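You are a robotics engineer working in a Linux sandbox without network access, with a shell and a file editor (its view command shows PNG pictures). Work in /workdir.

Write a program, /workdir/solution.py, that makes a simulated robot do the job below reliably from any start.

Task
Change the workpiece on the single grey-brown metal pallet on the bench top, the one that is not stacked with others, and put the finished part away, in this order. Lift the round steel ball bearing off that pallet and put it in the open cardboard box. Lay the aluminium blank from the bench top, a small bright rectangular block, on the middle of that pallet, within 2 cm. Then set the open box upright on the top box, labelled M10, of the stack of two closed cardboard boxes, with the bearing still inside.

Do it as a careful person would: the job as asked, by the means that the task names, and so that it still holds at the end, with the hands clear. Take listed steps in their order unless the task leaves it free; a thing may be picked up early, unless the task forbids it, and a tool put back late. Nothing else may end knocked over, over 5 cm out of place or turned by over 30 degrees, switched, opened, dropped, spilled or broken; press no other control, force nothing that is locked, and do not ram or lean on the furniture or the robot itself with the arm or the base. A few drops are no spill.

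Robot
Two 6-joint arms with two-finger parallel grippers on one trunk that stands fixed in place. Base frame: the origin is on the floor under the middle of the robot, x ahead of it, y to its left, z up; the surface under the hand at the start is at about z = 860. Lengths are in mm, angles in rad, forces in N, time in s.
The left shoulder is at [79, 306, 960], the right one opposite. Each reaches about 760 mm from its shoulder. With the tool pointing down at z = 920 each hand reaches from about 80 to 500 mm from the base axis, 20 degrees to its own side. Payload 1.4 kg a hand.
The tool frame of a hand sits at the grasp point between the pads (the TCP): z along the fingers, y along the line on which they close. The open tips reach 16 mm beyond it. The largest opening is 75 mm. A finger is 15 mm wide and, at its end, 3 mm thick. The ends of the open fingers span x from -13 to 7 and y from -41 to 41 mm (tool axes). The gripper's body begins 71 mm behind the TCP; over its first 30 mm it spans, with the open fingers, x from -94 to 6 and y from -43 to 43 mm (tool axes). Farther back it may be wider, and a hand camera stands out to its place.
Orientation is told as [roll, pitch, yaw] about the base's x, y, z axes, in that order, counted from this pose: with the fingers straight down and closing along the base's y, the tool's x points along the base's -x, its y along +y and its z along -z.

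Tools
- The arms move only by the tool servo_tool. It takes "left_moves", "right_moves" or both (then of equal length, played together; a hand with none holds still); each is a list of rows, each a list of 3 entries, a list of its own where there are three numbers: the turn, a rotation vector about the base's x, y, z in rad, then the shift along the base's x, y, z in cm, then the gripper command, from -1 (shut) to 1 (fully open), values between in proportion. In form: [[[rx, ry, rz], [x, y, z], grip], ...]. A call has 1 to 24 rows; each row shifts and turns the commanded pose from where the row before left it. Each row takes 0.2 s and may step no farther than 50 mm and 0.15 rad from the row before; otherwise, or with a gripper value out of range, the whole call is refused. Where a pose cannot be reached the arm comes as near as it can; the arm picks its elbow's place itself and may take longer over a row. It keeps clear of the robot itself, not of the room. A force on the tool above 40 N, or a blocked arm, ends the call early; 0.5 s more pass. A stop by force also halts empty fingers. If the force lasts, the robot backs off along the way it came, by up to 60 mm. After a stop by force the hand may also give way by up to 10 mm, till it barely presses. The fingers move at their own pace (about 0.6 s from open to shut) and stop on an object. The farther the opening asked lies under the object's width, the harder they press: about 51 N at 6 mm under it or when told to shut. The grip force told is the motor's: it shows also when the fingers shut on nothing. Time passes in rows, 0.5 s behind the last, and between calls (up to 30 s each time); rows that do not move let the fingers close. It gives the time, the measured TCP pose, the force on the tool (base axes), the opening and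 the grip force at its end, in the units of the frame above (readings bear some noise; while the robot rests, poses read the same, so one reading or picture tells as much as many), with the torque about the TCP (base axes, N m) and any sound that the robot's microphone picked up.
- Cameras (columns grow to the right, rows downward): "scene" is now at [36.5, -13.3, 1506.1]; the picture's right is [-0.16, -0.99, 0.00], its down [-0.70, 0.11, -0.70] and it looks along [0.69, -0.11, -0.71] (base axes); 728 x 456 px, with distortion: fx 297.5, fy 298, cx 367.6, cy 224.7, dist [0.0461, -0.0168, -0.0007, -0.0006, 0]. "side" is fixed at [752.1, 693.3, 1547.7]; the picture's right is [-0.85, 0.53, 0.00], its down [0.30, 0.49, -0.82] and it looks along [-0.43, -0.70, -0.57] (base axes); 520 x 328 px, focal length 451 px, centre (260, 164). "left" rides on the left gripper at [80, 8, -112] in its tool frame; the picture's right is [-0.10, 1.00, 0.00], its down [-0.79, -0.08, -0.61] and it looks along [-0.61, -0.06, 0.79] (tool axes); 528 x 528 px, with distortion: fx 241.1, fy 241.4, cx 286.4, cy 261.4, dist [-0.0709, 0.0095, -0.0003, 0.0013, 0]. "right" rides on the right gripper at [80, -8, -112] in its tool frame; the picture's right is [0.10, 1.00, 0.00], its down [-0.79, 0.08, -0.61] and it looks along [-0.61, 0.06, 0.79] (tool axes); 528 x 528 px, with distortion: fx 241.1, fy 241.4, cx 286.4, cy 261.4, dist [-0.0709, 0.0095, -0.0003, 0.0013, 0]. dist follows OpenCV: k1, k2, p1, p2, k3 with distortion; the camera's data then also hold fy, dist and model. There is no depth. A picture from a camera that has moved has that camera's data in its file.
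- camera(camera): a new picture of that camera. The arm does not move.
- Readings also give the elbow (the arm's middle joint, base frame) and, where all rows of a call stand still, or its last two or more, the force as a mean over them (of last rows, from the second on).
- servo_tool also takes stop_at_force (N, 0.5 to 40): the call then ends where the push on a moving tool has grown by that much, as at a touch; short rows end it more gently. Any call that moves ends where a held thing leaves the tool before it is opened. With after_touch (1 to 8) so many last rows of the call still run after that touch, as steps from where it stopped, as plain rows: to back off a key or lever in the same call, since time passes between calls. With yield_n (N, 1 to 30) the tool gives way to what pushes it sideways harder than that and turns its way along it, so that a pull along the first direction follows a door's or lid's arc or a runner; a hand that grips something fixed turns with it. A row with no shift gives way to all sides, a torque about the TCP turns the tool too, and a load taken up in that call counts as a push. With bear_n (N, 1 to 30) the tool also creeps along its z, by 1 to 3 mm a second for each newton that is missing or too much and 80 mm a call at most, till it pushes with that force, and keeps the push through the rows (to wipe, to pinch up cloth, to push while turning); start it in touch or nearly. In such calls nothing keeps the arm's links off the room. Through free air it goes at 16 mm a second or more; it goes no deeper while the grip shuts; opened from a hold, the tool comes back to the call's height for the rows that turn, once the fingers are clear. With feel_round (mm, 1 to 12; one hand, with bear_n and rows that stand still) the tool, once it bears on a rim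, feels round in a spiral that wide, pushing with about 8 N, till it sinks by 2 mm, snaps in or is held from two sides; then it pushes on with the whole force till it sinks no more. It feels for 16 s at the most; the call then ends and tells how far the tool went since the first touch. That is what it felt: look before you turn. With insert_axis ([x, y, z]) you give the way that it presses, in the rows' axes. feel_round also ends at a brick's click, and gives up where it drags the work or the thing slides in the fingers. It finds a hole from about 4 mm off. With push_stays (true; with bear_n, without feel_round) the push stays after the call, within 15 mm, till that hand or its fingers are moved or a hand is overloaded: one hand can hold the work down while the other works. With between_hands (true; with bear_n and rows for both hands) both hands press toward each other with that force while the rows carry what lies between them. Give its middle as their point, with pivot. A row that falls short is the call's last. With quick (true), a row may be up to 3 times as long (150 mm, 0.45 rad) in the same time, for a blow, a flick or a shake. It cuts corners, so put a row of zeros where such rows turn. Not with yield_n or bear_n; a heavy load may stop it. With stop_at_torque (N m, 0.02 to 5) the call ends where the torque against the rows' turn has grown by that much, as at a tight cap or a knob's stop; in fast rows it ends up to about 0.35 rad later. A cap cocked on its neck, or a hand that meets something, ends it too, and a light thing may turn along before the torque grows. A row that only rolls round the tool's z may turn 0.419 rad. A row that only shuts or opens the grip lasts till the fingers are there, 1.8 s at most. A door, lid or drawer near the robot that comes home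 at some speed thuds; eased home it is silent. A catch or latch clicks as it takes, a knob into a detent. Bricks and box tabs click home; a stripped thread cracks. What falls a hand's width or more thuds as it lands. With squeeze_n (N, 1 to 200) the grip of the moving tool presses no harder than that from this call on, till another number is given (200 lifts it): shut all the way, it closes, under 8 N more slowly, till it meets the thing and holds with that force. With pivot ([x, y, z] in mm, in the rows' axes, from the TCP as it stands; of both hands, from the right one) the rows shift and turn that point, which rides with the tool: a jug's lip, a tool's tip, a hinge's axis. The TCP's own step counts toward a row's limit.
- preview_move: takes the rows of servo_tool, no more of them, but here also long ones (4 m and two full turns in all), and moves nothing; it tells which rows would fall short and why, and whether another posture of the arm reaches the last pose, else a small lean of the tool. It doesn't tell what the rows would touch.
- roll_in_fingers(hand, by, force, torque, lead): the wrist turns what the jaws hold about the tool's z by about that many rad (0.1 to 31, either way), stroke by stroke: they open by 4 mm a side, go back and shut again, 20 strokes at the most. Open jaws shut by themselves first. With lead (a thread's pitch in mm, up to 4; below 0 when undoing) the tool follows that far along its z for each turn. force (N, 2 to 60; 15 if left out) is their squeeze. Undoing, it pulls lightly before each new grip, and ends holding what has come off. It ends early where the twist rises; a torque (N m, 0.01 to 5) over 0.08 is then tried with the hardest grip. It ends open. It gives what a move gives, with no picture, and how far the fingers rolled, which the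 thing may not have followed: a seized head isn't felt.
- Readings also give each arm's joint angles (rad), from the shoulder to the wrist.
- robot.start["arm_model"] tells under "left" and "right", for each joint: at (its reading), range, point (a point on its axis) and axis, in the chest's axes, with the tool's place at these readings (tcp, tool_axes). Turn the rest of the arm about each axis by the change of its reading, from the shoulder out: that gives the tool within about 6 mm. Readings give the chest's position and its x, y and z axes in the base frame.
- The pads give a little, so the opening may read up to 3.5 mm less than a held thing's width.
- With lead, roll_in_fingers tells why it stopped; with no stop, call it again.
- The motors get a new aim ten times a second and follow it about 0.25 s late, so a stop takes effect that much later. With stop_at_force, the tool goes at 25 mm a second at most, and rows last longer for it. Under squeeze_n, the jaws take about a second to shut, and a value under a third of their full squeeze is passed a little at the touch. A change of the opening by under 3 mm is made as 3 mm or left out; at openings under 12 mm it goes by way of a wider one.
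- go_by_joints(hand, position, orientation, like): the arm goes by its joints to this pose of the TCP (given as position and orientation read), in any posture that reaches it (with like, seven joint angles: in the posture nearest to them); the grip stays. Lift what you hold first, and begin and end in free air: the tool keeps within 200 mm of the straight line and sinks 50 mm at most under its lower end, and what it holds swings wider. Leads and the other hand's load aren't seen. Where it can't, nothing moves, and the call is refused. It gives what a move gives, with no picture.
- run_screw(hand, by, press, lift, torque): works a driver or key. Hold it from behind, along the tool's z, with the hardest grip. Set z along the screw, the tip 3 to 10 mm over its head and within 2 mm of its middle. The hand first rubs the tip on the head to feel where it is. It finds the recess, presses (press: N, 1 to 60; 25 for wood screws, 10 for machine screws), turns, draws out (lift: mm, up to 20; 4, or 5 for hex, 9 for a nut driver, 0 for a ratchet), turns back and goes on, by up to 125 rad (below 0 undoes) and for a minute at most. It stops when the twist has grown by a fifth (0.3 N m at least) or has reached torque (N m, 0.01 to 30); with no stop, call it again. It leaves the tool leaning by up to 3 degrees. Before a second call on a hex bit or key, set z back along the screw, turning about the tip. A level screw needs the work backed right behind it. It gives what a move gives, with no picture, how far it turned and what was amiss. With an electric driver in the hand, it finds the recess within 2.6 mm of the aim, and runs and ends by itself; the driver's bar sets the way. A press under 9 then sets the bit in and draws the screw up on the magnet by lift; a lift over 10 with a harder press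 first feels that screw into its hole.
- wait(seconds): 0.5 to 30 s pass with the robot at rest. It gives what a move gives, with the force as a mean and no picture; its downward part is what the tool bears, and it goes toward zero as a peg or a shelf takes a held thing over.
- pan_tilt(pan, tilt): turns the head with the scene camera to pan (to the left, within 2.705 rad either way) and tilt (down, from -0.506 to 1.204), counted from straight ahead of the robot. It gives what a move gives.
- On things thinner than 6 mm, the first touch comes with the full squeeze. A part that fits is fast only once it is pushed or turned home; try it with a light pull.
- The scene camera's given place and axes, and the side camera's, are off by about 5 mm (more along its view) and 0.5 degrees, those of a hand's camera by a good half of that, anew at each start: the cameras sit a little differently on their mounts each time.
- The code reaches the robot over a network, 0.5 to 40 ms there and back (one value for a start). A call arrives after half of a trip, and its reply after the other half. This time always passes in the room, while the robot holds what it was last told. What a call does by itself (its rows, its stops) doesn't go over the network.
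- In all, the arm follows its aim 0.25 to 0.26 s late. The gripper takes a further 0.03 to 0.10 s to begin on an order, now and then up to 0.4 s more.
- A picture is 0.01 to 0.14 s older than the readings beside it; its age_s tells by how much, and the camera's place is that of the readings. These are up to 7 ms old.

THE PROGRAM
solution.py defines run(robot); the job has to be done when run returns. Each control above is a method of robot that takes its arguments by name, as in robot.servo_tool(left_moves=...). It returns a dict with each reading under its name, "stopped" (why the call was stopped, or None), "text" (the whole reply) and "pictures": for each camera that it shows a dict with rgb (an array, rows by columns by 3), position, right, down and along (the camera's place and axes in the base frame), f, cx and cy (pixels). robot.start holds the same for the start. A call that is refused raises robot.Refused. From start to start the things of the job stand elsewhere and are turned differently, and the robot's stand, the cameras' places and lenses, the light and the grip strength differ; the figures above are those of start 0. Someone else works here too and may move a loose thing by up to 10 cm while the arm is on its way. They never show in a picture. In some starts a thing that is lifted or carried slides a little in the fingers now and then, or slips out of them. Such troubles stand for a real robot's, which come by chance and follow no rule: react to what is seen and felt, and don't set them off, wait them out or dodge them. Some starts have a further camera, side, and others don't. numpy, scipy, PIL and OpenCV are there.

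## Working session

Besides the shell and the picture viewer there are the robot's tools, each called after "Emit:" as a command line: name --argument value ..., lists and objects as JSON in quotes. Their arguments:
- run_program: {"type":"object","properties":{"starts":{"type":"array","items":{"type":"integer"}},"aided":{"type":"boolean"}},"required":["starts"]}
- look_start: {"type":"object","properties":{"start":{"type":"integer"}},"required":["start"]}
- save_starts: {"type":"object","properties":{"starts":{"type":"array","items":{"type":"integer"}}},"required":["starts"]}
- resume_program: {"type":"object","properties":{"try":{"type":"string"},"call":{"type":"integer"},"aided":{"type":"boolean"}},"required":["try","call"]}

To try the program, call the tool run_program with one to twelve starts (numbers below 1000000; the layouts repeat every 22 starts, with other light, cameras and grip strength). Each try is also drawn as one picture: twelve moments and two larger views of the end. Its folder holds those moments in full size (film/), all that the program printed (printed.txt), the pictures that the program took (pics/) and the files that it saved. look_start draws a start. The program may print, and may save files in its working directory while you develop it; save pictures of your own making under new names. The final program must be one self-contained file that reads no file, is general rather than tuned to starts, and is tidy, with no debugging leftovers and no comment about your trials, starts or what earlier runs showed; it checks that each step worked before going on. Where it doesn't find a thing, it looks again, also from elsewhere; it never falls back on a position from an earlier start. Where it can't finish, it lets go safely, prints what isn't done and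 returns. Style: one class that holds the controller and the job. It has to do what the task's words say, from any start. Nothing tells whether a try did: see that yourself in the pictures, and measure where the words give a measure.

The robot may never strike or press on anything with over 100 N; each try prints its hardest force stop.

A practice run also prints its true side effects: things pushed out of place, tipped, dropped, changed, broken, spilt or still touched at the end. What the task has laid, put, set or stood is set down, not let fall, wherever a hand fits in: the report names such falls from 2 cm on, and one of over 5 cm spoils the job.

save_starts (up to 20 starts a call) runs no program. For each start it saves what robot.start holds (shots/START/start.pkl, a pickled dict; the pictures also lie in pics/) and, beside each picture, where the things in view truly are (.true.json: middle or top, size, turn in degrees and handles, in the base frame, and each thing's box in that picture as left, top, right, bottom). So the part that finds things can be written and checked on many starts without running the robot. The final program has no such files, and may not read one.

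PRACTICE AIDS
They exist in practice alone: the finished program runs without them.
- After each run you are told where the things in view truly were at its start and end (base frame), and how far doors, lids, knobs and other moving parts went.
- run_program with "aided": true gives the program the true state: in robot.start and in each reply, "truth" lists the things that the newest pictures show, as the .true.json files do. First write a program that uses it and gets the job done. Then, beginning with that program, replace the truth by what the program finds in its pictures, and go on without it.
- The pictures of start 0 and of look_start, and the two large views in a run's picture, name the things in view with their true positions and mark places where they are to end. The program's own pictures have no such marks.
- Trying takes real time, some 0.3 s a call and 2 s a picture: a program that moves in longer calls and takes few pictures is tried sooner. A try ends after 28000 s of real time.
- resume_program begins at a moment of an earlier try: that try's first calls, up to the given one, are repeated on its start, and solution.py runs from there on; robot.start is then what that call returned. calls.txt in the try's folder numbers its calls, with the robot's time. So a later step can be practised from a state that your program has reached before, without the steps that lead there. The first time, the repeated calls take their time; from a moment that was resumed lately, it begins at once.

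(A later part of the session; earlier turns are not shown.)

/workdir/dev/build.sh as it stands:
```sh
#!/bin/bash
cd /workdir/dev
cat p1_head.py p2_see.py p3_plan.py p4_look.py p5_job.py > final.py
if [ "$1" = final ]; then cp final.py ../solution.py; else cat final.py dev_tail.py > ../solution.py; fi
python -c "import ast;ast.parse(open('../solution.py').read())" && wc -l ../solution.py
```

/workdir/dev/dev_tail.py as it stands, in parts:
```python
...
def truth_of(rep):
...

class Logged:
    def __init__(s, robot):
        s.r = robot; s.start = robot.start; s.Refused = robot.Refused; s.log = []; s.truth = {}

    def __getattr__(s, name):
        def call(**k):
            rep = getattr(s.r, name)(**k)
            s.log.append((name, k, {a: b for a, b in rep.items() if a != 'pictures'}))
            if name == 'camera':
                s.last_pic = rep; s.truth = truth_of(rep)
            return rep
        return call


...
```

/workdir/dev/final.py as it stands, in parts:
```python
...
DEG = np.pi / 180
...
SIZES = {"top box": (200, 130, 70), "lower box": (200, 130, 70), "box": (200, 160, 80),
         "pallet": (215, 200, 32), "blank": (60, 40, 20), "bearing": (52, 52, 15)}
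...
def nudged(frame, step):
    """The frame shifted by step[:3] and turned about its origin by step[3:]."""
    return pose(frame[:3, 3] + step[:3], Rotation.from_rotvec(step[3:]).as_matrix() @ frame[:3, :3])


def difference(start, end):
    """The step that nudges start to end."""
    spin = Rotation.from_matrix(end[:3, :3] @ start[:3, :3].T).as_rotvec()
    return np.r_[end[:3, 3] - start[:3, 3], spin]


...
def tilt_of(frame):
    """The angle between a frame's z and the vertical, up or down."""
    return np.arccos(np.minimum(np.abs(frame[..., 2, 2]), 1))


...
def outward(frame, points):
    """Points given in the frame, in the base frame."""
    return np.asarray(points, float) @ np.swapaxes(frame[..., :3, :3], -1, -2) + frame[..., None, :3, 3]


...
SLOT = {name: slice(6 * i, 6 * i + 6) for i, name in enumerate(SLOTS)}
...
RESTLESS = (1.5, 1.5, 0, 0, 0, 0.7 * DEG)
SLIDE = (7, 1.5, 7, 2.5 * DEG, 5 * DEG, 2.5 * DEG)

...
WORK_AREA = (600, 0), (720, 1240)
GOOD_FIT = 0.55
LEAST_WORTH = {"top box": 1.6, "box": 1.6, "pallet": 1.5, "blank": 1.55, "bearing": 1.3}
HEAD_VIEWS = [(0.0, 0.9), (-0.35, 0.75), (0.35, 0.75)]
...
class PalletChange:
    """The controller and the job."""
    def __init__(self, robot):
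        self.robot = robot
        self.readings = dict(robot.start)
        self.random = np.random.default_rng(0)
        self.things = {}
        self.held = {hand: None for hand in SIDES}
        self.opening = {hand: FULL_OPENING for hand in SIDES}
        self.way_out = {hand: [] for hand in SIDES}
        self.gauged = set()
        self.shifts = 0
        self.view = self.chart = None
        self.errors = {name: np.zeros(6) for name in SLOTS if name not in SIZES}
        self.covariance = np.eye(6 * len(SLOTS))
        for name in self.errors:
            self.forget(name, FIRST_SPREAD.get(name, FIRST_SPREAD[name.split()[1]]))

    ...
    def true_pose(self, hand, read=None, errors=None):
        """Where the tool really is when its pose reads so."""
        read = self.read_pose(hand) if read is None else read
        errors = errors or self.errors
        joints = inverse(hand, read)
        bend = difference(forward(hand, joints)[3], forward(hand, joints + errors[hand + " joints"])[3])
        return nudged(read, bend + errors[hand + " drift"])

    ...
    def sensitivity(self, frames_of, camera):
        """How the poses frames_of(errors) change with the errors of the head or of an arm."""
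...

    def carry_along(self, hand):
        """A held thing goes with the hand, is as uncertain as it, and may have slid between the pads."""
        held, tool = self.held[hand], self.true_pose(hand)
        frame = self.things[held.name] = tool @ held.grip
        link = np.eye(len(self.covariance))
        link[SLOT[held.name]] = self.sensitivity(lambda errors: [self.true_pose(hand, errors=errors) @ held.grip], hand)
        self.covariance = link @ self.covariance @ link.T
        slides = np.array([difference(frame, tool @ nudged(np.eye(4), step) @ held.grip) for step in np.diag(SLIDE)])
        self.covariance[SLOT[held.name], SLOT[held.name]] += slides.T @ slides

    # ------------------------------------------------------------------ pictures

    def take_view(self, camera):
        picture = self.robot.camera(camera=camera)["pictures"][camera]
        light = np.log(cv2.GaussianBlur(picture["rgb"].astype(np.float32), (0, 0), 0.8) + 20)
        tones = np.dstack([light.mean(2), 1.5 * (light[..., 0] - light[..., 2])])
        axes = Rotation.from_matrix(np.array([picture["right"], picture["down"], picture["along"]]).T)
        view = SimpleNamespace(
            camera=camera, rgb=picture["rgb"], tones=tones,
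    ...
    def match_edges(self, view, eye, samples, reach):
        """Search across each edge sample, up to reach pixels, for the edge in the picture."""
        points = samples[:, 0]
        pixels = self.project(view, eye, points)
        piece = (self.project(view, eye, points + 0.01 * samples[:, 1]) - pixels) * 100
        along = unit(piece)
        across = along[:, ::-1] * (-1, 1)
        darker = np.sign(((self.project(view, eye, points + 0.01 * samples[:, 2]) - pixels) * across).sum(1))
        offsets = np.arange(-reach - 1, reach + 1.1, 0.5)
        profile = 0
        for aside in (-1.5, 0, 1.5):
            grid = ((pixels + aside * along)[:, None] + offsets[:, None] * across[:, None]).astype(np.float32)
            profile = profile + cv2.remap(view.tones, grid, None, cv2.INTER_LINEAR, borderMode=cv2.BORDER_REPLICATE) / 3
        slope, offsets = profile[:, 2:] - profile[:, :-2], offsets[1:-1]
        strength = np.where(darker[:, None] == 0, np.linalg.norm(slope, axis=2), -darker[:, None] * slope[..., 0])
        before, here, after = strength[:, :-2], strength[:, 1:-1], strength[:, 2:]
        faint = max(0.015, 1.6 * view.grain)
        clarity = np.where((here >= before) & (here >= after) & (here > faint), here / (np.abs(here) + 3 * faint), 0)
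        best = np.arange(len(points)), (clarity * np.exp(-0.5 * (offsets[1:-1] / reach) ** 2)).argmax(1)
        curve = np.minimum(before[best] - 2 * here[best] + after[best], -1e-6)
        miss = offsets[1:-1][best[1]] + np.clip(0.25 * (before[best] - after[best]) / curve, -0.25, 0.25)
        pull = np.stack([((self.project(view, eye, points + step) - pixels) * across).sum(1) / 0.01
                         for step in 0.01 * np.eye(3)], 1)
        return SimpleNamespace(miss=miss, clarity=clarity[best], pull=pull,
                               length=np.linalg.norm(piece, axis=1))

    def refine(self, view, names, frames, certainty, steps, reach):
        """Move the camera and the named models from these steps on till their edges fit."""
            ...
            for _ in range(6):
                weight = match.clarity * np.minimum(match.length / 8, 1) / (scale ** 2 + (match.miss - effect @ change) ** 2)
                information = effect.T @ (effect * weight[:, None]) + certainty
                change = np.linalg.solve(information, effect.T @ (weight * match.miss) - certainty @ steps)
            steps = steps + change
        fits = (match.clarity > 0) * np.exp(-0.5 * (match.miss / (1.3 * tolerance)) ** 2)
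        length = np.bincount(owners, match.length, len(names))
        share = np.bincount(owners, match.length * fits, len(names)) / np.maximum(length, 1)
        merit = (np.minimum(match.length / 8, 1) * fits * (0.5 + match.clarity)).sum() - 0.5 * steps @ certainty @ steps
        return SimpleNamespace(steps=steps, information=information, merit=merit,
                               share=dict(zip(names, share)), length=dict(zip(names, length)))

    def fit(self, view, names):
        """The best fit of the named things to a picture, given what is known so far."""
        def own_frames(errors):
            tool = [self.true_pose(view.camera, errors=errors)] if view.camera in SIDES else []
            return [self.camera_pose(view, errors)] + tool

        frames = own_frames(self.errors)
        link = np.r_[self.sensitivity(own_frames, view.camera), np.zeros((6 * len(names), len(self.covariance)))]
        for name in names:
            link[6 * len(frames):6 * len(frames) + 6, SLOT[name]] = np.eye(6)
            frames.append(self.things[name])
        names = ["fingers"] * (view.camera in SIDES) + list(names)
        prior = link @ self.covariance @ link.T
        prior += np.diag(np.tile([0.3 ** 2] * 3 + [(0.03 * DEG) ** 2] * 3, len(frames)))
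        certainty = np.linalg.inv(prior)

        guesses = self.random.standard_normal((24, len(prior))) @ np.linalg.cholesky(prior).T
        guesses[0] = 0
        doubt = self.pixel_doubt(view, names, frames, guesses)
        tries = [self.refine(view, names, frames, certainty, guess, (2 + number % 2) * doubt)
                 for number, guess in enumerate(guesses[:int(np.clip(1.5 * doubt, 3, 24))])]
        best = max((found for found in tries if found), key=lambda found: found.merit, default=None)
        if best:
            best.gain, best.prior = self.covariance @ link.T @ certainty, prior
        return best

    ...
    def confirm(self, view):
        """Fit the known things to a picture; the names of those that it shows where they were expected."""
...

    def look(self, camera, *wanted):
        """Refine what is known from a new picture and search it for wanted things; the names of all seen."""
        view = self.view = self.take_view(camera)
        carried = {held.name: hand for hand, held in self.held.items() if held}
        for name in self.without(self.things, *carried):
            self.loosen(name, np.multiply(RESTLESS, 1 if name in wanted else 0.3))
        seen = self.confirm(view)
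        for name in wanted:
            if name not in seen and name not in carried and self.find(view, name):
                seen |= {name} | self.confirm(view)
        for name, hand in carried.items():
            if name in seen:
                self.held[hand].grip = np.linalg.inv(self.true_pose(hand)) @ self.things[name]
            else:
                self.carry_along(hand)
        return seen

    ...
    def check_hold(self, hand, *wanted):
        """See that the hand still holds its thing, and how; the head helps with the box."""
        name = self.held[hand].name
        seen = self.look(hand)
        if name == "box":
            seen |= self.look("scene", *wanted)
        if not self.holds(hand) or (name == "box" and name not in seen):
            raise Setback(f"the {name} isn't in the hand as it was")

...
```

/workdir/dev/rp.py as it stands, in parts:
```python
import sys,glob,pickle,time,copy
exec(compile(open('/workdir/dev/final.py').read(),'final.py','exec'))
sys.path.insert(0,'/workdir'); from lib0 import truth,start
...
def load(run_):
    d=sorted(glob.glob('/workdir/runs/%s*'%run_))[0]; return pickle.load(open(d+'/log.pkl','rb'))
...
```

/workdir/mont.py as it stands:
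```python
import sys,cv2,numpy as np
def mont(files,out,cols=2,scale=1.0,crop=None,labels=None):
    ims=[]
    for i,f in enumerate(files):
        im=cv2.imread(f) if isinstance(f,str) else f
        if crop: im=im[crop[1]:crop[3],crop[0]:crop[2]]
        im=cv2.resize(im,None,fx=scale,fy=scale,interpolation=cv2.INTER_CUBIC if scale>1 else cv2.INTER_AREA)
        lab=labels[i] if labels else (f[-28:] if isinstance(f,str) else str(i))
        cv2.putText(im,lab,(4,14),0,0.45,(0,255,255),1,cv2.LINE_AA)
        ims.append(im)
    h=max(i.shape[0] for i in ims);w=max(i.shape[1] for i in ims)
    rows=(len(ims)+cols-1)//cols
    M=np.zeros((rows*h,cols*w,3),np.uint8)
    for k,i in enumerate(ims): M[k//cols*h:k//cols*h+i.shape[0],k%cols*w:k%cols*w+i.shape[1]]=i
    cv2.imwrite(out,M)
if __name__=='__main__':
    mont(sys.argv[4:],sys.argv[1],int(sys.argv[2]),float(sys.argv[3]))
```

```bash
cd /workdir/dev; cp final.py old1.py; cat > t_hold2.py <<'E'
import sys,glob,pickle,time,copy
src=sys.argv[1]
exec(compile(open(src).read(),src,'exec'))
exec("NAMES"+open('dev_tail.py').read().split("\nNAMES")[1].split("class Logged")[0])
np.set_printoptions(precision=0,suppress=True,linewidth=170)
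class Fake:
    def __init__(s,st): s.start=st; s.rep=st
    def camera(s,camera): return s.rep
for d in sys.argv[2:]:
    D=pickle.load(open('/workdir/runs/%s/log.pkl'%d,'rb')); grips={}; base={}; out=''; t0=time.process_time()
    for sn in D['snaps']:
        st=copy.deepcopy(sn['before']); tr=truth_of(sn['rep'])
        held=[(h,x) for h,x in st['held'].items() if x]
        def err(things,n): return outward(things[n],[(0,0,SIZES[n][2]/2)])[0]-tr[n]['centre']
        if not held:
            for n in tr:
                if n in sn['after']['things']: base[n]=err(sn['after']['things'],n)
            continue
        h,x=held[0]; key=x.home.tobytes()
        rob=Fake(st['readings']); rob.rep=sn['rep']; J=PalletChange(rob)
        for k,v in st.items(): setattr(J,k,v)
        if key in grips: x.grip=grips[key]
        else: out+='\n   %s:'%x.name
        J.carry_along(h); seen=J.look(sn['camera'],*[w for w in sn['wanted'] if w in J.things]); grips[key]=x.grip
        if x.name in tr: out+=' %d%s%s %.0f/%.0f%s'%(sn['call'],sn['camera'][0],(err(J.things,x.name)-base[x.name]).round().astype(int),tilt_of(J.things[x.name])/DEG,tr[x.name].get('tilt',0),'' if x.name in seen else '?')
    print(d,'%.0fs'%(time.process_time()-t0),out.replace('[ ','[').replace('  ',' '),flush=True)
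E
R="007_start0 008_start1 008_start15 008_start19 009_start8 009_start11 009_start13 009_start14 009_start16 009_start21"; python t_hold2.py old1.py $R > /tmp/h_old.txt; cat /tmp/h_old.txt
```

```text
Traceback (most recent call last):
  File "/workdir/dev/t_hold2.py", line 24, in <module>
    J.carry_along(h); seen=J.look(sn['camera'],*[w for w in sn['wanted'] if w in J.things]); grips[key]=x.grip
                           ~~~~~~^^^^^^^^^^^^^^^^^^^^^^^^^^^^^^^^^^^^^^^^^^^^^^^^^^^^^^^^^^
  File "old1.py", line 1078, in look
    seen = self.confirm(view)
  File "old1.py", line 1030, in confirm
    self.accept(found)
    ~~~~~~~~~~~^^^^^^^
  File "old1.py", line 609, in accept
    self.errors[name] = self.errors[name] + change[SLOT[name]]
                                                   ~~~~^^^^^^
KeyError: 'head mount'
```

```bash
cd /workdir/dev; sed -i "s/        for k,v in st.items(): setattr(J,k,v)/&\n        J.errors={k.replace('head','scene'):v for k,v in J.errors.items()}/" t_hold2.py; R="007_start0 008_start1 008_start15 008_start19 009_start8 009_start11 009_start13 009_start14 009_start16 009_start21"; python t_hold2.py old1.py $R > /tmp/h_old.txt; cat /tmp/h_old.txt
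```

```text
007_start0 6s 
  bearing: 25r[1 1 -1] 4/5 28r[1 5 -1] 8/8 29r[0 5 -1] 8/8
  blank: 79r[-1 0 2] 3/3 82r[1 0 0] 1/2 86r[1 -1 0] 1/1 87r[0 0 0] 1/1
  box: 120l[-2 1 1] 2/2 122l[-2 3 -1] 1/1 124l[-5 1 2] 2/1
008_start1 13s 
  box: 28l[0 -1 1] 1/1 29s[-3 2 3] 1/1 31l[-3 4 1] 1/1 32s[-3 2 2] 1/1
  bearing: 62r[4 0 -2] 2/0 65r[3 2 -2] 6/6 70r[4 1 -1] 7/7 75r[2 2 -1] 7/7
  blank: 103r[-2 0 1] 1/0
  blank: 126r[0 -1 0] 2/1
  box: 153l[2 3 2] 2/2 154s[1 1 0] 2/2 159l[-1 7 -3] 3/1 160s[3 4 1] 3/2 166l[1 -1 -2] 1/3 167s[0 2 5] 2/2
008_start15 14s 
  box: 26l[0 0 1] 1/1 27s[-2 -1 -1] 1/1 30l[-2 2 2] 1/0 31s[-1 1 0] 1/0 34l[-1 1 0] 0/1 35s[-3 0 0] 0/1
  bearing: 69r[3 0 -1] 1/0 74r[9 6 0] 19/18 77r[6 4 0] 19/18 80r[7 5 0] 19/18
  blank: 115r[0 -1 1] 1/0 118r[-4 -2 1] 1/1
  box: 147l[0 -1 1] 1/1 148s[0 -1 1] 1/1 151l[-1 0 2] 1/1 152s[1 -1 3] 0/1 155l[3 -1 6] 7/10 156s[4 1 2] 10/10
008_start19 7s 
  box: 26r[0 -1 0] 1/1 27s[3 2 -2] 1/1 30r[1 0 2] 1/1 31s[0 1 2] 1/1
  bearing: 61r[5 1 -3] 2/0 64r[3 4 0] 7/5
  blank: 93r[-2 0 1] 1/0 96r[0 -1 1] 1/1
  box: 129l[1 1 1] 1/1 130s[1 1 -1] 1/1 133l[-1 2 1] 1/1 134s[1 2 0] 1/1 137l[2 4 -1] 1/0 138s[2 4 -2] 0/0
009_start8 9s 
  box: 26l[0 0 1] 0/0 27s[0 -1 2] 1/0 29l[1 -2 -1] 2/1 30s[0 0 0] 2/1
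  bearing: 115r[0 0 -1] 1/1 118r[1 3 0] 11/10
  blank: 150r[-3 0 2] 2/0 153r[-2 -1 0] 1/1
  box: 186l[-1 1 9] 1/2? 187s[-1 2 1] 3/2 190l[-4 9 3] 2/3 191s[-1 2 5] 6/3 194l[-4 2 -2] 1/2 195s[1 2 2] 1/2
009_start11 10s 
  blank: 31r[0 1 1] 1/0 34r[2 -1 1] 2/2
  box: 65l[0 0 0] 0/0 66s[1 0 -1] 1/0 68l[-7 -1 2] 10/10 69s[0 0 0] 10/10 72l[-7 0 2] 17/17 73s[-3 0 5] 13/17
  bearing: 111r[3 0 -2] 2/1 114r[3 1 -1] 16/15
  blank: 146r[-3 1 1] 2/1 149r[-3 1 1] 0/2
  box: 175l[-1 -2 2] 1/2 176s[0 1 -1] 2/2 179l[0 7 0] 1/1 180s[2 1 -1] 1/1 183l[-1 3 0] 1/1 184s[1 3 -1] 1/0
009_start13 8s 
  box: 31l[1 0 1] 1/1 32s[-1 -1 1] 0/1 34l[-4 0 0] 1/2 35s[-3 -2 3] 1/2
  bearing: 68r[3 0 -1] 1/1 71r[4 5 0] 19/19 76r[4 6 0] 20/19
  blank: 107r[-2 -1 1] 1/0 110r[0 -1 3] 1/2 113r[-1 -1 1] 1/0
  box: 147l[2 0 2] 1/1 148s[1 1 0] 1/1 151l[0 2 -1] 0/1 152s[1 2 1] 2/1 155l[3 4 -1] 0/1 156s[4 1 -6] 4/1
009_start14 9s 
  blank: 27r[-1 -1 1] 1/0 30r[-2 -2 0] 1/2 35r[-2 -1 0] 1/0
  box: 69l[1 0 0] 1/1 70s[0 2 -1] 2/1 73l[-3 -2 -2] 1/2 74s[-3 0 2] 2/2
  bearing: 109r[4 0 -1] 0/1 112r[6 3 0] 7/7
  blank: 143r[1 0 2] 2/0 146r[2 2 0] 0/1
  box: 176l[-1 -1 20] 10/0 177s[-1 1 2] 1/0 180l[2 -3 19] 11/0 181s[1 0 2] 0/0 186l[11 7 18] 1/8 187s[0 1 3] 9/8
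009_start16 10s 
  box: 27r[1 -1 -1] 0/0 28s[-1 -1 0] 1/0 30r[-3 9 6] 3/3 31s[-3 1 2] 3/3
  bearing: 74r[2 0 -2] 1/1 77r[6 2 0] 21/19 82r[6 2 0] 20/19
  blank: 114r[-4 2 2] 0/1 117r[2 -1 -6] 16/2 121r[2 -1 -6] 15/1 124r[14 -2 -7] 1/16 126r[15 -2 -6] 0/16 128r[15 -1 -6] 0/16
  box: 164l[-1 -2 0] 1/1 165s[-2 0 0] 1/1 168l[0 3 -1] 1/1 169s[2 1 1] 1/1 172l[3 4 0] 1/1 173s[4 2 0] 1/1
009_start21 6s 
  blank: 29r[-2 1 1] 2/1 32r[-1 0 2] 1/2 36r[-1 0 1] 0/1
  bearing: 81r[4 0 -2] 1/2 85r[-1 8 -1] 15/14 90r[1 8 -1] 15/14
  blank: 128r[-1 -1 2] 1/0 131r[1 0 -1] 0/1
  box: 163l[-1 0 2] 1/1 164s[0 0 1] 1/1 167l[-3 1 3] 2/1 168s[2 1 1] 1/1 171l[-1 1 1] 1/1 172s[0 1 2] 1/1
```

```bash
cd /workdir; awk '$1>=60 && $1<=92' runs/009_start11/notes.txt | sed 's/  */ /g; s/\[ /[/g' | cut -c1-220; cd dev;  python rp.py 3 0.8 009_start11:65,66,68,69,72,73
```

```text
 60 114.9 servo l 1 ask [-0.9 0.2 2.7] got [-1.1 0.8 2. ] at [527.5 26.9 913.3] tilt 40 F [-4.8 2.4 -1.4] w 44.0 
 61 114.9 look left ('box',) | fin 0.89/303 box 0.89/1239 pal 0.61/58 bea 0.50/50 ; fin 0.89/299 box 0.90/1241 pal 0.64/58 | box[3 2 0] 0.4s
 61 114.9 GRASP left box 4.0
 62 116.4 servo l 1 ask [0. 0. 0.] got [-0.5 0.1 0.2] at [526.7 27. 911.8] tilt 40 F [-5.3 2.5 0. ] w 3.2 
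 63 117.3 servo l 2 ask [-0. 0. 20.] got [-2.7 1.7 13.4] at [524. 28.7 925.2] tilt 39 F [-5.2 3. -2.5] w 3.2 
 64 118.0 servo l 1 ask [2.7 -1.8 6.7] got [2.9 -2. 9.1] at [527. 26.7 934.3] tilt 40 F [-4.7 2.5 -1.8] w 3.2 
 65 118.0 look left () | fin 0.50/234 box 0.96/1226 pal 0.74/153 bla 0.61/62 | box[3 -3 -14] tilt 9/0 0.7s
 66 118.0 look scene () | top 0.86/104 box 0.47/290 pal 0.83/272 bla 0.90/132 bea 0.97/85 low 0.91/118 ; top 0.85/104 pal 0.82/272 bla 0.90/132 bea 0.97/85 low 0.91/118 | box[3 -3 -14] tilt 9/0 0.1s
 67 123.6 servo l 21 ask [-69.1 -93.5 14. ] got [-62.1 -96.5 11.3] at [464.5 -69.5 946.1] tilt 49 F [-4.1 7.1 -1.6] w 3.2 
 68 123.6 look left () | fin 0.58/336 box 0.91/1137 pal 0.90/536 bea 0.48/198 ; fin 0.58/336 box 0.91/1137 pal 0.91/535 | box[11 0 -23] tilt 7/10 1.2s
 69 123.6 look scene () | top 0.81/348 box 0.43/196 pal 0.82/166 bla 0.91/132 bea 0.98/45 low 0.81/98 ; top 0.81/348 pal 0.86/166 bla 0.92/132 bea 0.98/45 low 0.80/98 | box[10 1 -24] tilt 7/10 0.2s
 70 126.3 servo l 4 ask [-12.2 5.5 18.1] got [-11. 3.4 8.7] at [449.7 -68.4 952.7] tilt 55 F [5.5 -7.6 -0.3] w 3.2 
 71 127.0 servo l 1 ask [-0.5 1.5 9.1] got [-1.2 2.5 9.7] at [448.5 -65.8 962.4] tilt 56 F [5.6 -8.9 0.4] w 3.2 
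 72 127.0 look left () | fin 0.59/336 box 0.90/1136 pal 0.92/526 bea 0.41/189 ; fin 0.59/335 box 0.90/1136 pal 0.92/524 | box[14 0 -21] tilt 0/17 1.3s
 73 127.0 look scene () | top 0.84/364 box 0.27/233 pal 0.86/160 bla 0.92/133 bea 0.99/18 low 0.84/121 ; top 0.83/364 pal 0.86/160 bla 0.91/132 bea 0.99/18 low 0.84/121 | box[13 -1 -21] tilt 0/17 0.1s
 73 127.0 SET_DOWN left 860.0
 74 129.2 servo l 1 ask [2.1 -0. -1.3] got [1.2 -0.6 0.3] at [448.5 -67.6 961.6] tilt 56 F [1.9 -4.3 -0.4] w 3.2 
 75 130.1 servo l 2 ask [0.9 0.6 -13.6] got [0.9 -0. -7.6] at [449.5 -67.6 954. ] tilt 56 F [1.6 -4.4 1.3] w 3.2 
 76 130.8 servo l 1 ask [0. 0. -3.] got [0.8 0.2 -1.1] at [450.3 -67.4 952.9] tilt 57 F [1. -2. 0.4] w 3.2 
 77 131.5 servo l 1 ask [0. 0. -3.] got [-0.3 -0. -2.5] at [450. -67.4 950.4] tilt 57 F [0.6 -2.1 1.2] w 3.2 
 78 132.2 servo l 1 ask [0. 0. -3.] got [0.1 0.4 -2. ] at [450. -67. 948.4] tilt 57 F [0.4 -2.2 0.4] w 3.2 
 79 132.9 servo l 1 ask [0. 0. -3.] got [0.2 -0.6 -1. ] at [450.3 -67.6 947.4] tilt 57 F [-0.8 0.6 1.3] w 3.2 
 80 133.6 servo l 1 ask [0. 0. -3.] got [0.3 -0.3 -1.7] at [450.6 -67.9 945.7] tilt 57 F [-0.2 -1. 0.8] w 3.2 
 81 134.3 servo l 1 ask [0. 0. -3.] got [-0. 0.1 -0.9] at [450.6 -67.8 944.8] tilt 57 F [-1.7 -0.5 2.3] w 3.2 
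 82 135.1 servo l 1 ask [0. 0. -3.] got [-0.5 1. -2.7] at [450.1 -66.8 942.1] tilt 57 F [0.5 -1.4 2.2] w 3.2 
 83 135.8 servo l 1 ask [0. 0. -3.] got [0.4 -0. -0.6] at [450.5 -66.8 941.5] tilt 57 F [0.1 -1.1 3.1] w 3.2 
 84 136.5 servo l 1 ask [0. 0. -3.] got [0.1 -0. -0.5] at [450.6 -66.8 941. ] tilt 57 F [0.1 -1.8 5. ] w 3.2 
 84 136.5 RELEASE left
 85 138.0 servo l 1 ask [0. 0. 0.] got [-0.6 -0.8 0.5] at [450. -67.6 941.5] tilt 57 F [0.2 -0.2 2.3] w 44.0 
 86 139.9 servo l 7 ask [-45.5 1.6 55.3] got [-43.3 3.4 32.6] at [406.8 -64.2 974.1] tilt 55 F [0.9 -0.7 -2.5] w 44.0 
 87 140.8 servo l 2 ask [-2.6 -2. 22.9] got [-2. -2.7 24. ] at [404.7 -66.9 998.1] tilt 56 F [1.8 -2.9 -0.8] w 44.0 
 88 140.8 look left ('box',) | fin 0.87/398 top 0.93/60 box 0.92/1337 pal 0.91/552 bea 0.70/164 low 0.91/35 | box[3 0 0] 0.5s
 89 146.2 servo l 22 ask [-198.3 564.7 77.9] got [-200.4 556.7 92. ] at [209.9 490.7 1088.4] tilt 21 F [-0.2 0.9 0.2] w 44.0 
 89 146.2 WORK
 91 147.3 look scene ('top box', 'box', 'pallet', 'blank', 'bearing') | top 0.85/440 box 0.78/834 pal 0.87/272 bla 0.91/132 bea 0.97/85 low 0.89/245 | 0.2s
 91 147.3 PICK bearing
 92 148.7 servo r 1 ask [0. 0. 0.] got [0. 0. 0.] at [210.9 -491.9 1084.9] tilt 21 F [0.7 0.2 -0.7] w 74.4 
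```

View /workdir/v/a.png

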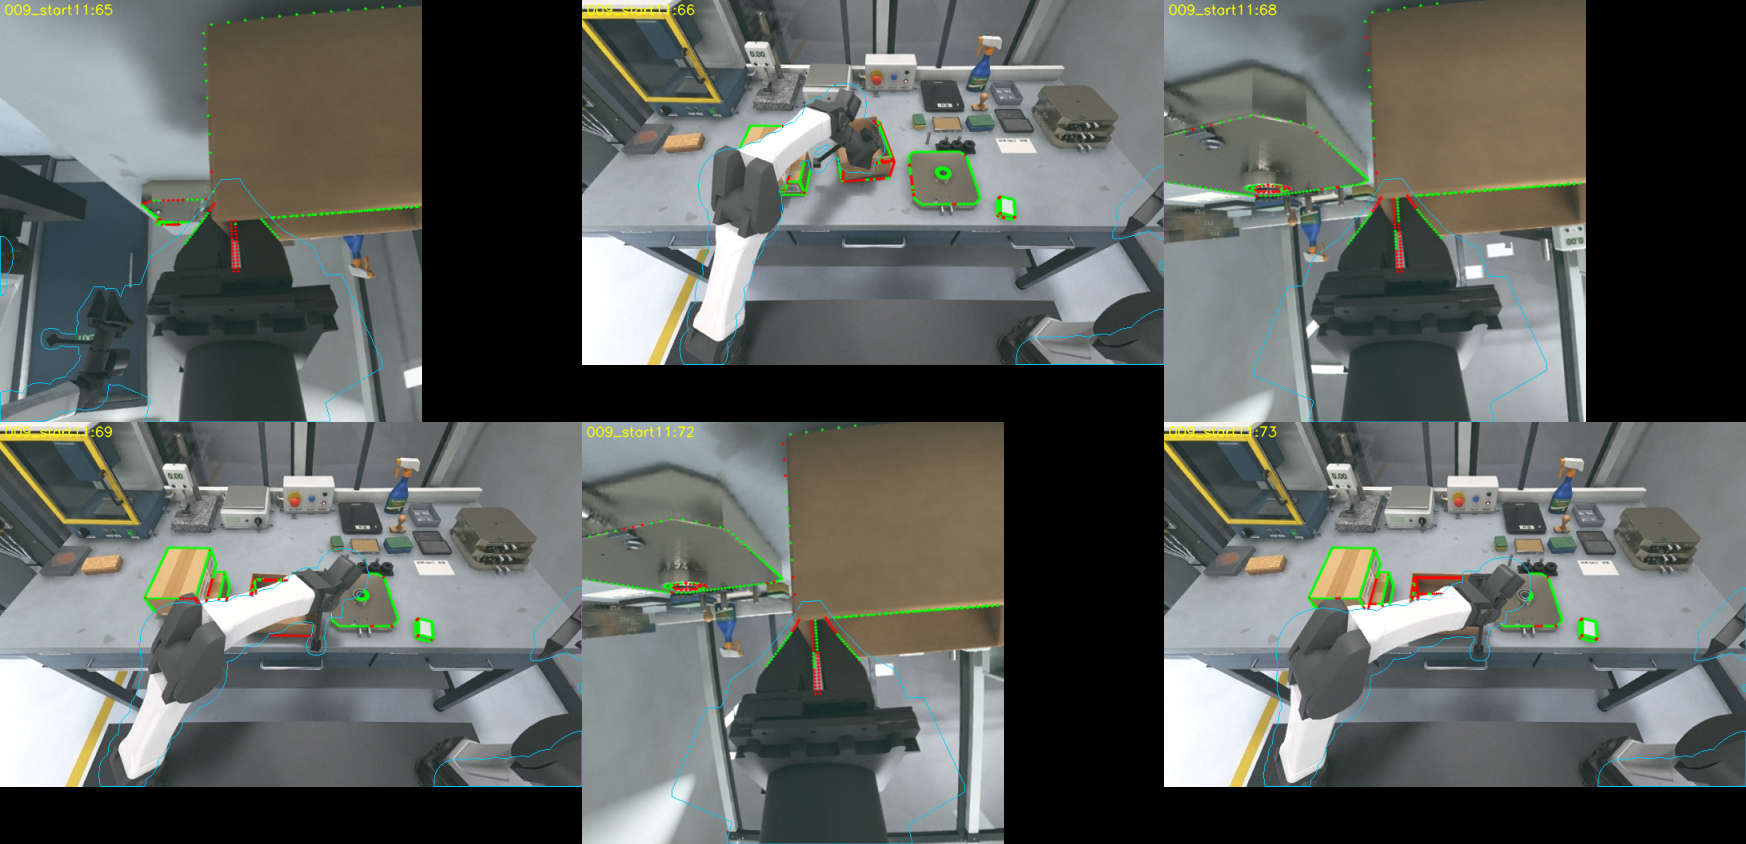

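```bash
cd /workdir/dev; python - <<'E'
s=open('p2_see.py').read()
s=s.replace('''        return SimpleNamespace(miss=miss, clarity=clarity[best], pull=pull,
                               length=np.linalg.norm(piece, axis=1))
''','''        return SimpleNamespace(miss=miss, clarity=clarity[best], pull=pull, length=np.linalg.norm(piece, axis=1),
                               spot=pixels + miss[:, None] * across, along=along, across=across)

    @staticmethod
    def own_length(match):
        """The length of picture edge that falls to each sample; samples on the same stretch share it."""
        along, across = (np.abs(way @ match.spot.T - (way * match.spot).sum(1)[:, None])
                         for way in (match.along, match.across))
        same = (across < 1.5) & (np.abs(match.along @ match.along.T) > 0.9)
        overlap = np.clip(np.add.outer(match.length, match.length) / 2 - along, 0, np.minimum.outer(*[match.length] * 2))
        return match.length ** 2 / np.maximum((same * overlap).sum(1), match.length + 1e-6)
''')
s=s.replace('''        merit = (np.minimum(match.length / 8, 1) * fits * (0.5 + match.clarity)).sum() - 0.5 * steps @ certainty @ steps
''','''        support = np.minimum(self.own_length(match) / 8, 4) * (fits * (0.5 + match.clarity) - 0.4)
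        merit = support.sum() - 0.5 * steps @ certainty @ steps
''')
s=s.replace('''        best = max((found for found in tries if found), key=lambda found: found.merit, default=None)
''','''        tries.append(self.refine(view, names, frames, certainty, guesses[0], 4))
        best = max((found for found in tries if found), key=lambda found: found.merit, default=None)
''')
open('p2_see.py','w').write(s)
E
./build.sh
cat > t_hold2.py <<'E'
import sys,glob,pickle,time,copy,os
src=sys.argv[1]
exec(compile(open(src).read(),src,'exec'))
exec("NAMES"+open('dev_tail.py').read().split("\nNAMES")[1].split("class Logged")[0])
np.set_printoptions(precision=0,suppress=True,linewidth=170)
SEED=int(os.environ.get('SEED',0)); MODE=os.environ.get('MODE','')
class Fake:
    def __init__(s,st): s.start=st; s.rep={}
    def camera(s,camera): return s.rep[camera]
E={}
for d in sys.argv[2:]:
    D=pickle.load(open('/workdir/runs/%s/log.pkl'%d,'rb')); grips={}; base={}; out=''; t0=time.process_time(); S=D['snaps']; skip=None
    for i,sn in enumerate(S):
        if i==skip: continue
        st=copy.deepcopy(sn['before']); tr=truth_of(sn['rep'])
        held=[(h,x) for h,x in st['held'].items() if x]
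        def err(things,n): return outward(things[n],[(0,0,SIZES[n][2]/2)])[0]-tr[n]['centre']
        if not held:
            for n in tr:
                if n in sn['after']['things']: base[n]=err(sn['after']['things'],n)
            continue
        h,x=held[0]; key=x.home.tobytes()
        rob=Fake(st['readings']); rob.rep={sn['camera']:sn['rep']}; J=PalletChange(rob); J.random=np.random.default_rng(SEED*1000+i)
        for k,v in st.items(): setattr(J,k,v)
        J.errors={k.replace('head','scene'):v for k,v in J.errors.items()}
        if key in grips: x.grip=grips[key]
        J.carry_along(h); ok=True
        if x.name=='box' and i+1<len(S) and S[i+1]['call']==sn['call']+1 and S[i+1]['camera']!=sn['camera']:
            skip=i+1; rob.rep[S[i+1]['camera']]=S[i+1]['rep']; tr={**tr,**truth_of(S[i+1]['rep'])}
            try: J.check_hold(h,*(S[i+1]['wanted']+sn['wanted']))
            except Setback: ok=False
        else: ok=x.name in J.look(sn['camera'],*[w for w in sn['wanted'] if w in J.things])
        grips[key]=x.grip
        if x.name in tr:
            e=err(J.things,x.name)-base[x.name]; dt=abs(tilt_of(J.things[x.name])/DEG-tr[x.name].get('tilt',0)); E.setdefault(x.name,[]).append([*np.abs(e),dt])
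            if dt>2.5 or abs(e[2])>4.5 or not ok or MODE=='all': out+=' | %s %d%s %.0f/%.0f%s'%(x.name[:3],sn['call'],e.round().astype(int),tilt_of(J.things[x.name])/DEG,tr[x.name].get('tilt',0),'' if ok else '?')
    if out: print(d,'%.0fs'%(time.process_time()-t0),out.replace('[ ','[').replace('  ',' '),flush=True)
np.set_printoptions(precision=1)
for n in E: print(n,len(E[n]),'rms',np.sqrt(np.mean(np.square(E[n]),0)),'max',np.max(E[n],0))
E
R="007_start0 008_start1 008_start15 008_start19 009_start8 009_start11 009_start13 009_start14 009_start16 009_start21"; (SEED=1 python t_hold2.py old1.py $R > /tmp/h_old.txt & SEED=1 python t_hold2.py final.py $R > /tmp/h_new.txt; wait); cat /tmp/h_old.txt; echo; cat /tmp/h_new.txt
```

```text
1564 ../solution.py
008_start1 11s  | box 31[-3  8 -15] 11/1
008_start15 18s  | box 147[-8 -1 15] 10/1 | box 151[-9 2 14] 10/1 | box 155[3 3 13] 2/10
009_start13 7s  | box 155[4 3 -3] 4/1
009_start14 9s  | box 180[3 -1 18] 11/0 | box 186[11 8 18] 1/8
009_start16 8s  | bea 77[12 2 2] 14/19 | bla 117[2 -1 -6] 16/2 | bla 121[2 -1 -6] 15/1 | bla 124[14 -2 -7] 1/16 | bla 126[15 -2 -6] 1/16 | bla 128[15 -1 -6] 0/16
bearing 28 rms [4.5 3.6 1.2 1.4] max [12.4  8.5  2.6  5.1]
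blank 35 rms [4.6 1.1 2.6 5.7] max [14.8  2.3  7.  15.7]
box 48 rms [3.1 3.  5.8 3.3] max [11.5  9.9 18.3 10.9]

009_start11 10s  | box 68[-6 -1 7] 14/10
009_start16 10s  | bla 121[-6 -2 4] 5/1
bearing 28 rms [4.  3.6 1.2 1. ] max [8.6 8.4 2.6 2.1]
blank 35 rms [2.1 1.  1.4 1.2] max [5.7 1.9 3.9 3.7]
box 48 rms [2.2 2.  1.7 0.8] max [5.7 8.7 6.6 4. ]
```

```bash
cd /workdir/dev; python - <<'E'
s=open('final.py').read()
a='''        seen = self.look(hand)
        if name == "box":
            seen |= self.look("scene", *wanted)
'''
b='''        seen = self.look("scene", *wanted) if name == "box" else set()
        seen |= self.look(hand)
'''
assert a in s; open('alt1.py','w').write(s.replace(a,b))
E
R="007_start0 008_start1 008_start15 008_start19 009_start8 009_start11 009_start13 009_start14 009_start16 009_start21"; for f in final alt1; do (for s in 2 3 4; do SEED=$s python t_hold2.py $f.py $R; done > /tmp/h_$f.txt) & done; wait; cat /tmp/h_final.txt; echo; cat /tmp/h_alt1.txt
```

```text
009_start16 10s  | bla 121[-6 -2 4] 5/1
bearing 28 rms [4.  3.6 1.2 1. ] max [8.6 8.4 2.6 2.1]
blank 35 rms [2.1 1.  1.4 1.3] max [5.7 1.9 3.9 3.7]
box 48 rms [2.  2.  1.4 0.6] max [4.9 8.8 3.6 1.6]
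009_start16 9s  | bla 121[-6 -1 4] 5/1
bearing 28 rms [4.  3.6 1.2 1. ] max [8.4 8.4 2.6 2.2]
blank 35 rms [2.1 1.  1.4 1.2] max [5.7 1.9 3.9 3.7]
box 48 rms [2.  2.1 1.4 0.5] max [4.8 8.8 3.3 1.1]
009_start16 11s  | bla 121[-6 -2 4] 5/1
bearing 28 rms [4.  3.6 1.2 1. ] max [8.5 8.5 2.6 2.1]
blank 35 rms [2.1 1.  1.4 1.2] max [5.7 1.9 3.9 3.7]
box 48 rms [2.1 2.  1.4 0.5] max [4.9 8.7 3.3 1.2]

008_start1 13s  | box 166[0 2 5] 2/2
009_start13 9s  | box 155[6 2 -7] 5/1
009_start16 12s  | bla 121[-6 -2 4] 5/1
bearing 28 rms [4.  3.6 1.2 1. ] max [8.6 8.4 2.6 2.1]
blank 35 rms [2.1 1.  1.4 1.3] max [5.7 1.9 3.9 3.7]
box 48 rms [2.  1.6 1.8 0.7] max [5.5 3.7 7.5 3.7]
009_start16 11s  | bla 121[-6 -1 4] 5/1
bearing 28 rms [4.  3.6 1.2 1. ] max [8.4 8.4 2.6 2.2]
blank 35 rms [2.1 1.  1.4 1.2] max [5.7 1.9 3.9 3.7]
box 48 rms [1.9 1.6 1.5 0.5] max [5.4 3.7 4.5 1.6]
009_start16 14s  | bla 121[-6 -2 4] 5/1
bearing 28 rms [4.  3.6 1.2 1. ] max [8.5 8.5 2.6 2.1]
blank 35 rms [2.1 1.  1.4 1.2] max [5.7 1.9 3.9 3.7]
box 48 rms [1.9 1.7 1.4 0.5] max [5.5 3.7 2.9 1.6]
```

```bash
cd /workdir/dev; python - <<'E'
s=open('p2_see.py').read()
a=s[s.index('    def carry_along'):s.index('    # ------------------------------------------------------------------ pictures')]
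b='''    def carry_along(self, hand):
        """A held thing goes with the hand and is about as uncertain as it."""
        held = self.held[hand]
        self.things[held.name] = self.true_pose(hand) @ held.grip
        link = np.eye(len(self.covariance))
        link[SLOT[held.name]] = self.sensitivity(lambda errors: [self.true_pose(hand, errors=errors) @ held.grip], hand)
        self.covariance = link @ self.covariance @ link.T
        self.slacken(hand, CREEP)

    def slacken(self, hand, spread):
        """Allow for the held thing to have moved between the pads by about this much, in tool axes."""
        held, tool = self.held[hand], self.true_pose(hand)
        slides = np.array([difference(tool @ held.grip, tool @ nudged(np.eye(4), step) @ held.grip)
                           for step in np.diag(spread)])
        self.covariance[SLOT[held.name], SLOT[held.name]] += slides.T @ slides

'''
s=s.replace(a,b); open('p2_see.py','w').write(s)
s=open('p1_head.py').read()
s=s.replace('SLIDE = (7,','CREEP = (1.5, 1, 1.5, 0.8 * DEG, 1 * DEG, 0.8 * DEG)\nSLIDE = (7,'); open('p1_head.py','w').write(s)
s=open('p4_look.py').read()
s=s.replace('''    def look(self, camera, *wanted):''','''    def allow_slide(self, view, hand):
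        """Take the held thing to have slid only where that suits the picture clearly better."""
        covariance = self.covariance.copy()
        firm = self.fit(view, [self.held[hand].name])
        self.slacken(hand, SLIDE)
        loose = self.fit(view, [self.held[hand].name])
        if firm and (not loose or loose.merit < firm.merit + CLEAR_GAIN):
            self.covariance = covariance

    def look(self, camera, *wanted):''')
s=s.replace('''        seen = self.confirm(view)
        for name in wanted:''','''        for hand in carried.values():
            self.allow_slide(view, hand)
        seen = self.confirm(view)
        for name in wanted:''')
open('p4_look.py','w').write(s)
s=open('p1_head.py').read()
s=s.replace('GOOD_FIT = 0.55\n','GOOD_FIT, CLEAR_GAIN = 0.55, 4.0\n'); open('p1_head.py','w').write(s)
E
./build.sh; python - <<'E'
s=open('/workdir/dev/final.py').read()
a='''        seen = self.look(hand)
        if name == "box":
            seen |= self.look("scene", *wanted)
'''
b='''        seen = self.look("scene", *wanted) if name == "box" else set()
        seen |= self.look(hand)
'''
assert a in s; open('/workdir/dev/alt1.py','w').write(s.replace(a,b))
E
R="007_start0 008_start1 008_start15 008_start19 009_start8 009_start11 009_start13 009_start14 009_start16 009_start21"; for f in final alt1; do (for s in 1 2 ; do SEED=$s python t_hold2.py $f.py $R; done > /tmp/h_$f.txt) & done; wait; cat /tmp/h_final.txt; echo; cat /tmp/h_alt1.txt
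```

```text
1582 ../solution.py
008_start1 12s  | box 166[0 2 5] 2/2
009_start8 13s  | box 190[-1 2 5] 5/3
bearing 28 rms [2.4 2.7 0.6 0.6] max [5.7 5.7 1.7 1. ]
blank 35 rms [1.8 0.9 1.2 0.9] max [3.4 2.1 3.1 1.9]
box 48 rms [1.9 1.6 1.5 0.6] max [4.7 4.  4.7 2.4]
008_start1 13s  | box 166[0 2 5] 2/2
bearing 28 rms [2.3 2.7 0.6 0.6] max [5.3 5.8 1.7 1. ]
blank 35 rms [1.8 0.9 1.2 0.9] max [3.4 2.1 3.1 1.9]
box 48 rms [1.9 1.7 1.5 0.4] max [4.7 4.  4.7 0.9]

009_start11 13s  | box 68[-9 -1 6] 14/10 | box 72[-8 -1 8] 20/17
bearing 28 rms [2.4 2.7 0.6 0.6] max [5.7 5.7 1.7 1. ]
blank 35 rms [1.8 0.9 1.2 0.9] max [3.4 2.1 3.1 1.9]
box 48 rms [2.6 2.2 1.9 0.9] max [8.8 7.9 7.7 3.9]
009_start8 14s  | box 186[-9 12 5] 2/2
bearing 28 rms [2.3 2.7 0.6 0.6] max [5.3 5.8 1.7 1. ]
blank 35 rms [1.8 0.9 1.2 0.9] max [3.4 2.1 3.1 1.9]
box 48 rms [2.5 2.7 1.5 0.5] max [ 9.1 12.3  5.5  1.1]
```

```bash
cd /workdir/dev; cat t_survey.py t_find.py | head -40; cat > t_all.py <<'E'
import sys,glob,pickle,time,copy,os
src=sys.argv[1]
exec(compile(open(src).read(),src,'exec'))
exec("NAMES"+open('dev_tail.py').read().split("\nNAMES")[1].split("class Logged")[0])
np.set_printoptions(precision=1,suppress=True,linewidth=170)
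class Fake:
    def __init__(s,st): s.start=st; s.rep={}
    def camera(s,camera): return s.rep[camera]
for d in sys.argv[2:]:
    D=pickle.load(open('/workdir/runs/%s/log.pkl'%d,'rb')); out=''; t0=time.process_time(); n=0
    for i,sn in enumerate(D['snaps']):
        st=copy.deepcopy(sn['before'])
        if any(st['held'].values()): continue
        rob=Fake(st['readings']); rob.rep={sn['camera']:sn['rep']}; J=PalletChange(rob); n+=1
        for k,v in st.items(): setattr(J,k,v)
        J.errors={k.replace('head','scene'):v for k,v in J.errors.items()}
        seen=J.look(sn['camera'],*sn['wanted']); miss=[w for w in sn['wanted'] if w not in seen]
        if miss: out+=' | %d miss %s'%(sn['call'],miss)
        for name,F in sn['after']['things'].items():
            if name in J.things and np.linalg.norm((F-J.things[name])[:3,3])>2.5: out+=' | %d %s %s'%(sn['call'],name,(F-J.things[name])[:3,3])
    print(d,n,'%.0fs'%(time.process_time()-t0),out,flush=True)
E
(python t_all.py final.py 007_start0 008_start1 008_start15 008_start19 009_start8 > /tmp/a1.txt & python t_all.py final.py 009_start11 009_start13 009_start14 009_start16 009_start21 > /tmp/a2.txt; wait); cat /tmp/a1.txt /tmp/a2.txt
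```

```text
import sys,glob,pickle,time
exec(compile(open('final.py').read(),'final.py','exec'))
sys.path.insert(0,'..'); from lib0 import truth,start
np.set_printoptions(precision=1,suppress=True,linewidth=170)
exec("class Fake"+open('t_find.py').read().split("class Fake")[1].split("if __name__")[0])
for run_ in sorted(glob.glob('../runs/006*'))[:4]:
    s=int(run_.split('start')[1]); L=[r for t,r in pickle.load(open(run_+'/log.pkl','rb')) if t.startswith('pic')]; T=true_things(s)
    rob=Fake(L[0]); rob.pan_tilt=lambda **k:{}; J=PalletChange(rob); t=time.time(); J.survey()
    print(s,{n:(J.things[n]-T[n])[:3,3].round().tolist() for n in J.things},time.time()-t,[J.support_of(n) for n in J.things],J.open_steps(),len(J.free_places(J.things)))
    t=time.time(); w=J.route('right',LOOKOUTS['right']); print(len(w),time.time()-t); J.survey();print(time.time()-t)
import sys,glob,pickle,time
src=''.join(open(f).read() for f in('p1_head.py','p2_see.py')); exec(compile(src,'src','exec'))
sys.path.insert(0,'..'); from lib0 import truth,start
np.set_printoptions(precision=2,suppress=True,linewidth=170)
class Fake:
    def __init__(s,st): s.start=st; s.rep=st
    def camera(s,camera): return s.rep
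def true_things(s):
    out={}
    for t in truth(s):
        n={'packing box':'box','pallet':'pallet','ball bearing':'bearing','stud box':'top box' if t['centre'][2]>930 else 'lower box','aluminium blank':'blank'}.get(t['name'])
        if n: out[n]=pose((t['centre'][0]+9*(n=='pallet'),t['centre'][1],t['foot_top_z'][0]),turn(2,t['yaw']*DEG))
    return out
if __name__=='__main__':
  for run in sorted(glob.glob('../runs/006*')):
    s=int(run.split('start')[1]); L=[r for t,r in pickle.load(open(run+'/log.pkl','rb')) if t.startswith('pic')]; T=true_things(s)
    rob=Fake(L[0]); J=PalletChange(rob); v=J.take_view('scene'); print(s,'grain %.3f'%v.grain,np.array(J.bench_tone(v)))
    for n in('box','top box','pallet','blank','bearing'):
        t=time.time(); C=J.candidates(v,n,T[n][2,3]); out=''
        for sc,F in C:
            J.things={}; J.suppose(n,F); f=J.fit(v,[n]); e=np.linalg.norm(F[:2,3]-T[n][:2,3])
            out+=' | %.2f %.2f %4d'%(sc,f.share[n] if f else 0,e)
        print('   %-8s'%n,out,'%.1fs'%(time.time()-t))
007_start0 25 33s 
008_start1 31 43s 
008_start15 27 46s  | 170 miss ['bearing']
008_start19 28 38s  | 6 lower box [ 3.2 -0.5  0.1]
009_start8 39 94s 
009_start11 34 37s  | 4 top box [ 1.5 -5.8  0.1] | 4 box [ 5.9 -1.4 -0.2] | 4 pallet [ 7.5 -0.   0.1] | 4 blank [ 6.3 -1.6 -0. ] | 4 bearing [ 7.1 -0.3  0. ]
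009_start13 27 35s  | 168 miss ['bearing']
009_start14 34 46s  | 200 box [-8.6  0.3  0. ] | 200 bearing [-8.1  0.5 -0.1]
009_start16 30 36s  | 186 miss ['bearing']
009_start21 30 86s  | 56 miss ['box'] | 187 top box [-2.8 -1.1 -0. ]
```

```bash
cd /workdir; for r in 007_start0 008_start1; do grep -B4 "SETBACK.*left the tool" runs/$r/notes.txt | grep "servo\|GRASP" | sed 's/  */ /g; s/\[ /[/g' | cut -c1-150; echo; done; grep -h "SETBACK" runs/00[789]*/notes.txt | cut -c10-90 | sort | uniq -c
```

```text
 56 74.4 GRASP right blank 40
 57 76.0 servo r 1 ask [0. 0. 0.] got [0.1 0.1 -0.7] at [361.9 -94.3 880. ] tilt 24 F [0.1 0.1 2.4] w 39.7 
 58 78.1 servo r 6 ask [-14.5 1.4 70. ] got [-16.2 -3.1 59.2] at [345.7 -97.4 939.2] tilt 23 F [0.3 -0.2 -0.1] w 0.0 stopped in row 6 (right hand): th

102 147.8 servo r 2 ask [3.5 4.2 22.7] got [4.3 4.3 23.9] at [372.3 48.9 951.7] tilt 24 F [2.8 2.1 -2.6] w 39.5 
104 151.3 servo r 22 ask [143.8 -279. -5.7] got [44.6 -63. 36.5] at [416.7 -14.4 988.3] tilt 25 F [-0.2 -0.3 0.7] w 0.0 stopped in row 6 (right hand):
125 180.4 servo r 1 ask [0.3 0.4 10.1] got [0. 0.1 4. ] at [359.6 29.3 944.1] tilt 24 F [-4.3 -6.5 -6.8] w 39.5 
127 186.9 servo r 22 ask [154.1 -260.7 7.5] got [148.9 -256.3 25.7] at [509.4 -227. 968.6] tilt 25 F [2.9 1. 2.3] w 0.0 stopped in row 22 (right hand)

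      1  SETBACK the bearing finds no rest where it should
      3  SETBACK the bearing isn't seen to rest on the box
      1  SETBACK the bearing isn't where it was
      1  SETBACK the left hand doesn't see the box
      1  SETBACK the right hand doesn't see the box
      1  SETBACK the right hand stays 14 mm off its aim
      2  SETBACK the right hand stays 19 mm off its aim
      3  SETBACK the right hand stays 20 mm off its aim
      1  SETBACK the right hand stays 25 mm off its aim
      1  SETBACK the right hand stays 29 mm off its aim
      1  SETBACK the right hand was stopped: stopped in row 22 (right hand): the held thi
      1  SETBACK the right hand was stopped: stopped in row 5 (right hand): the held thin
      5  SETBACK the right hand was stopped: stopped in row 6 (right hand): the held thin
```

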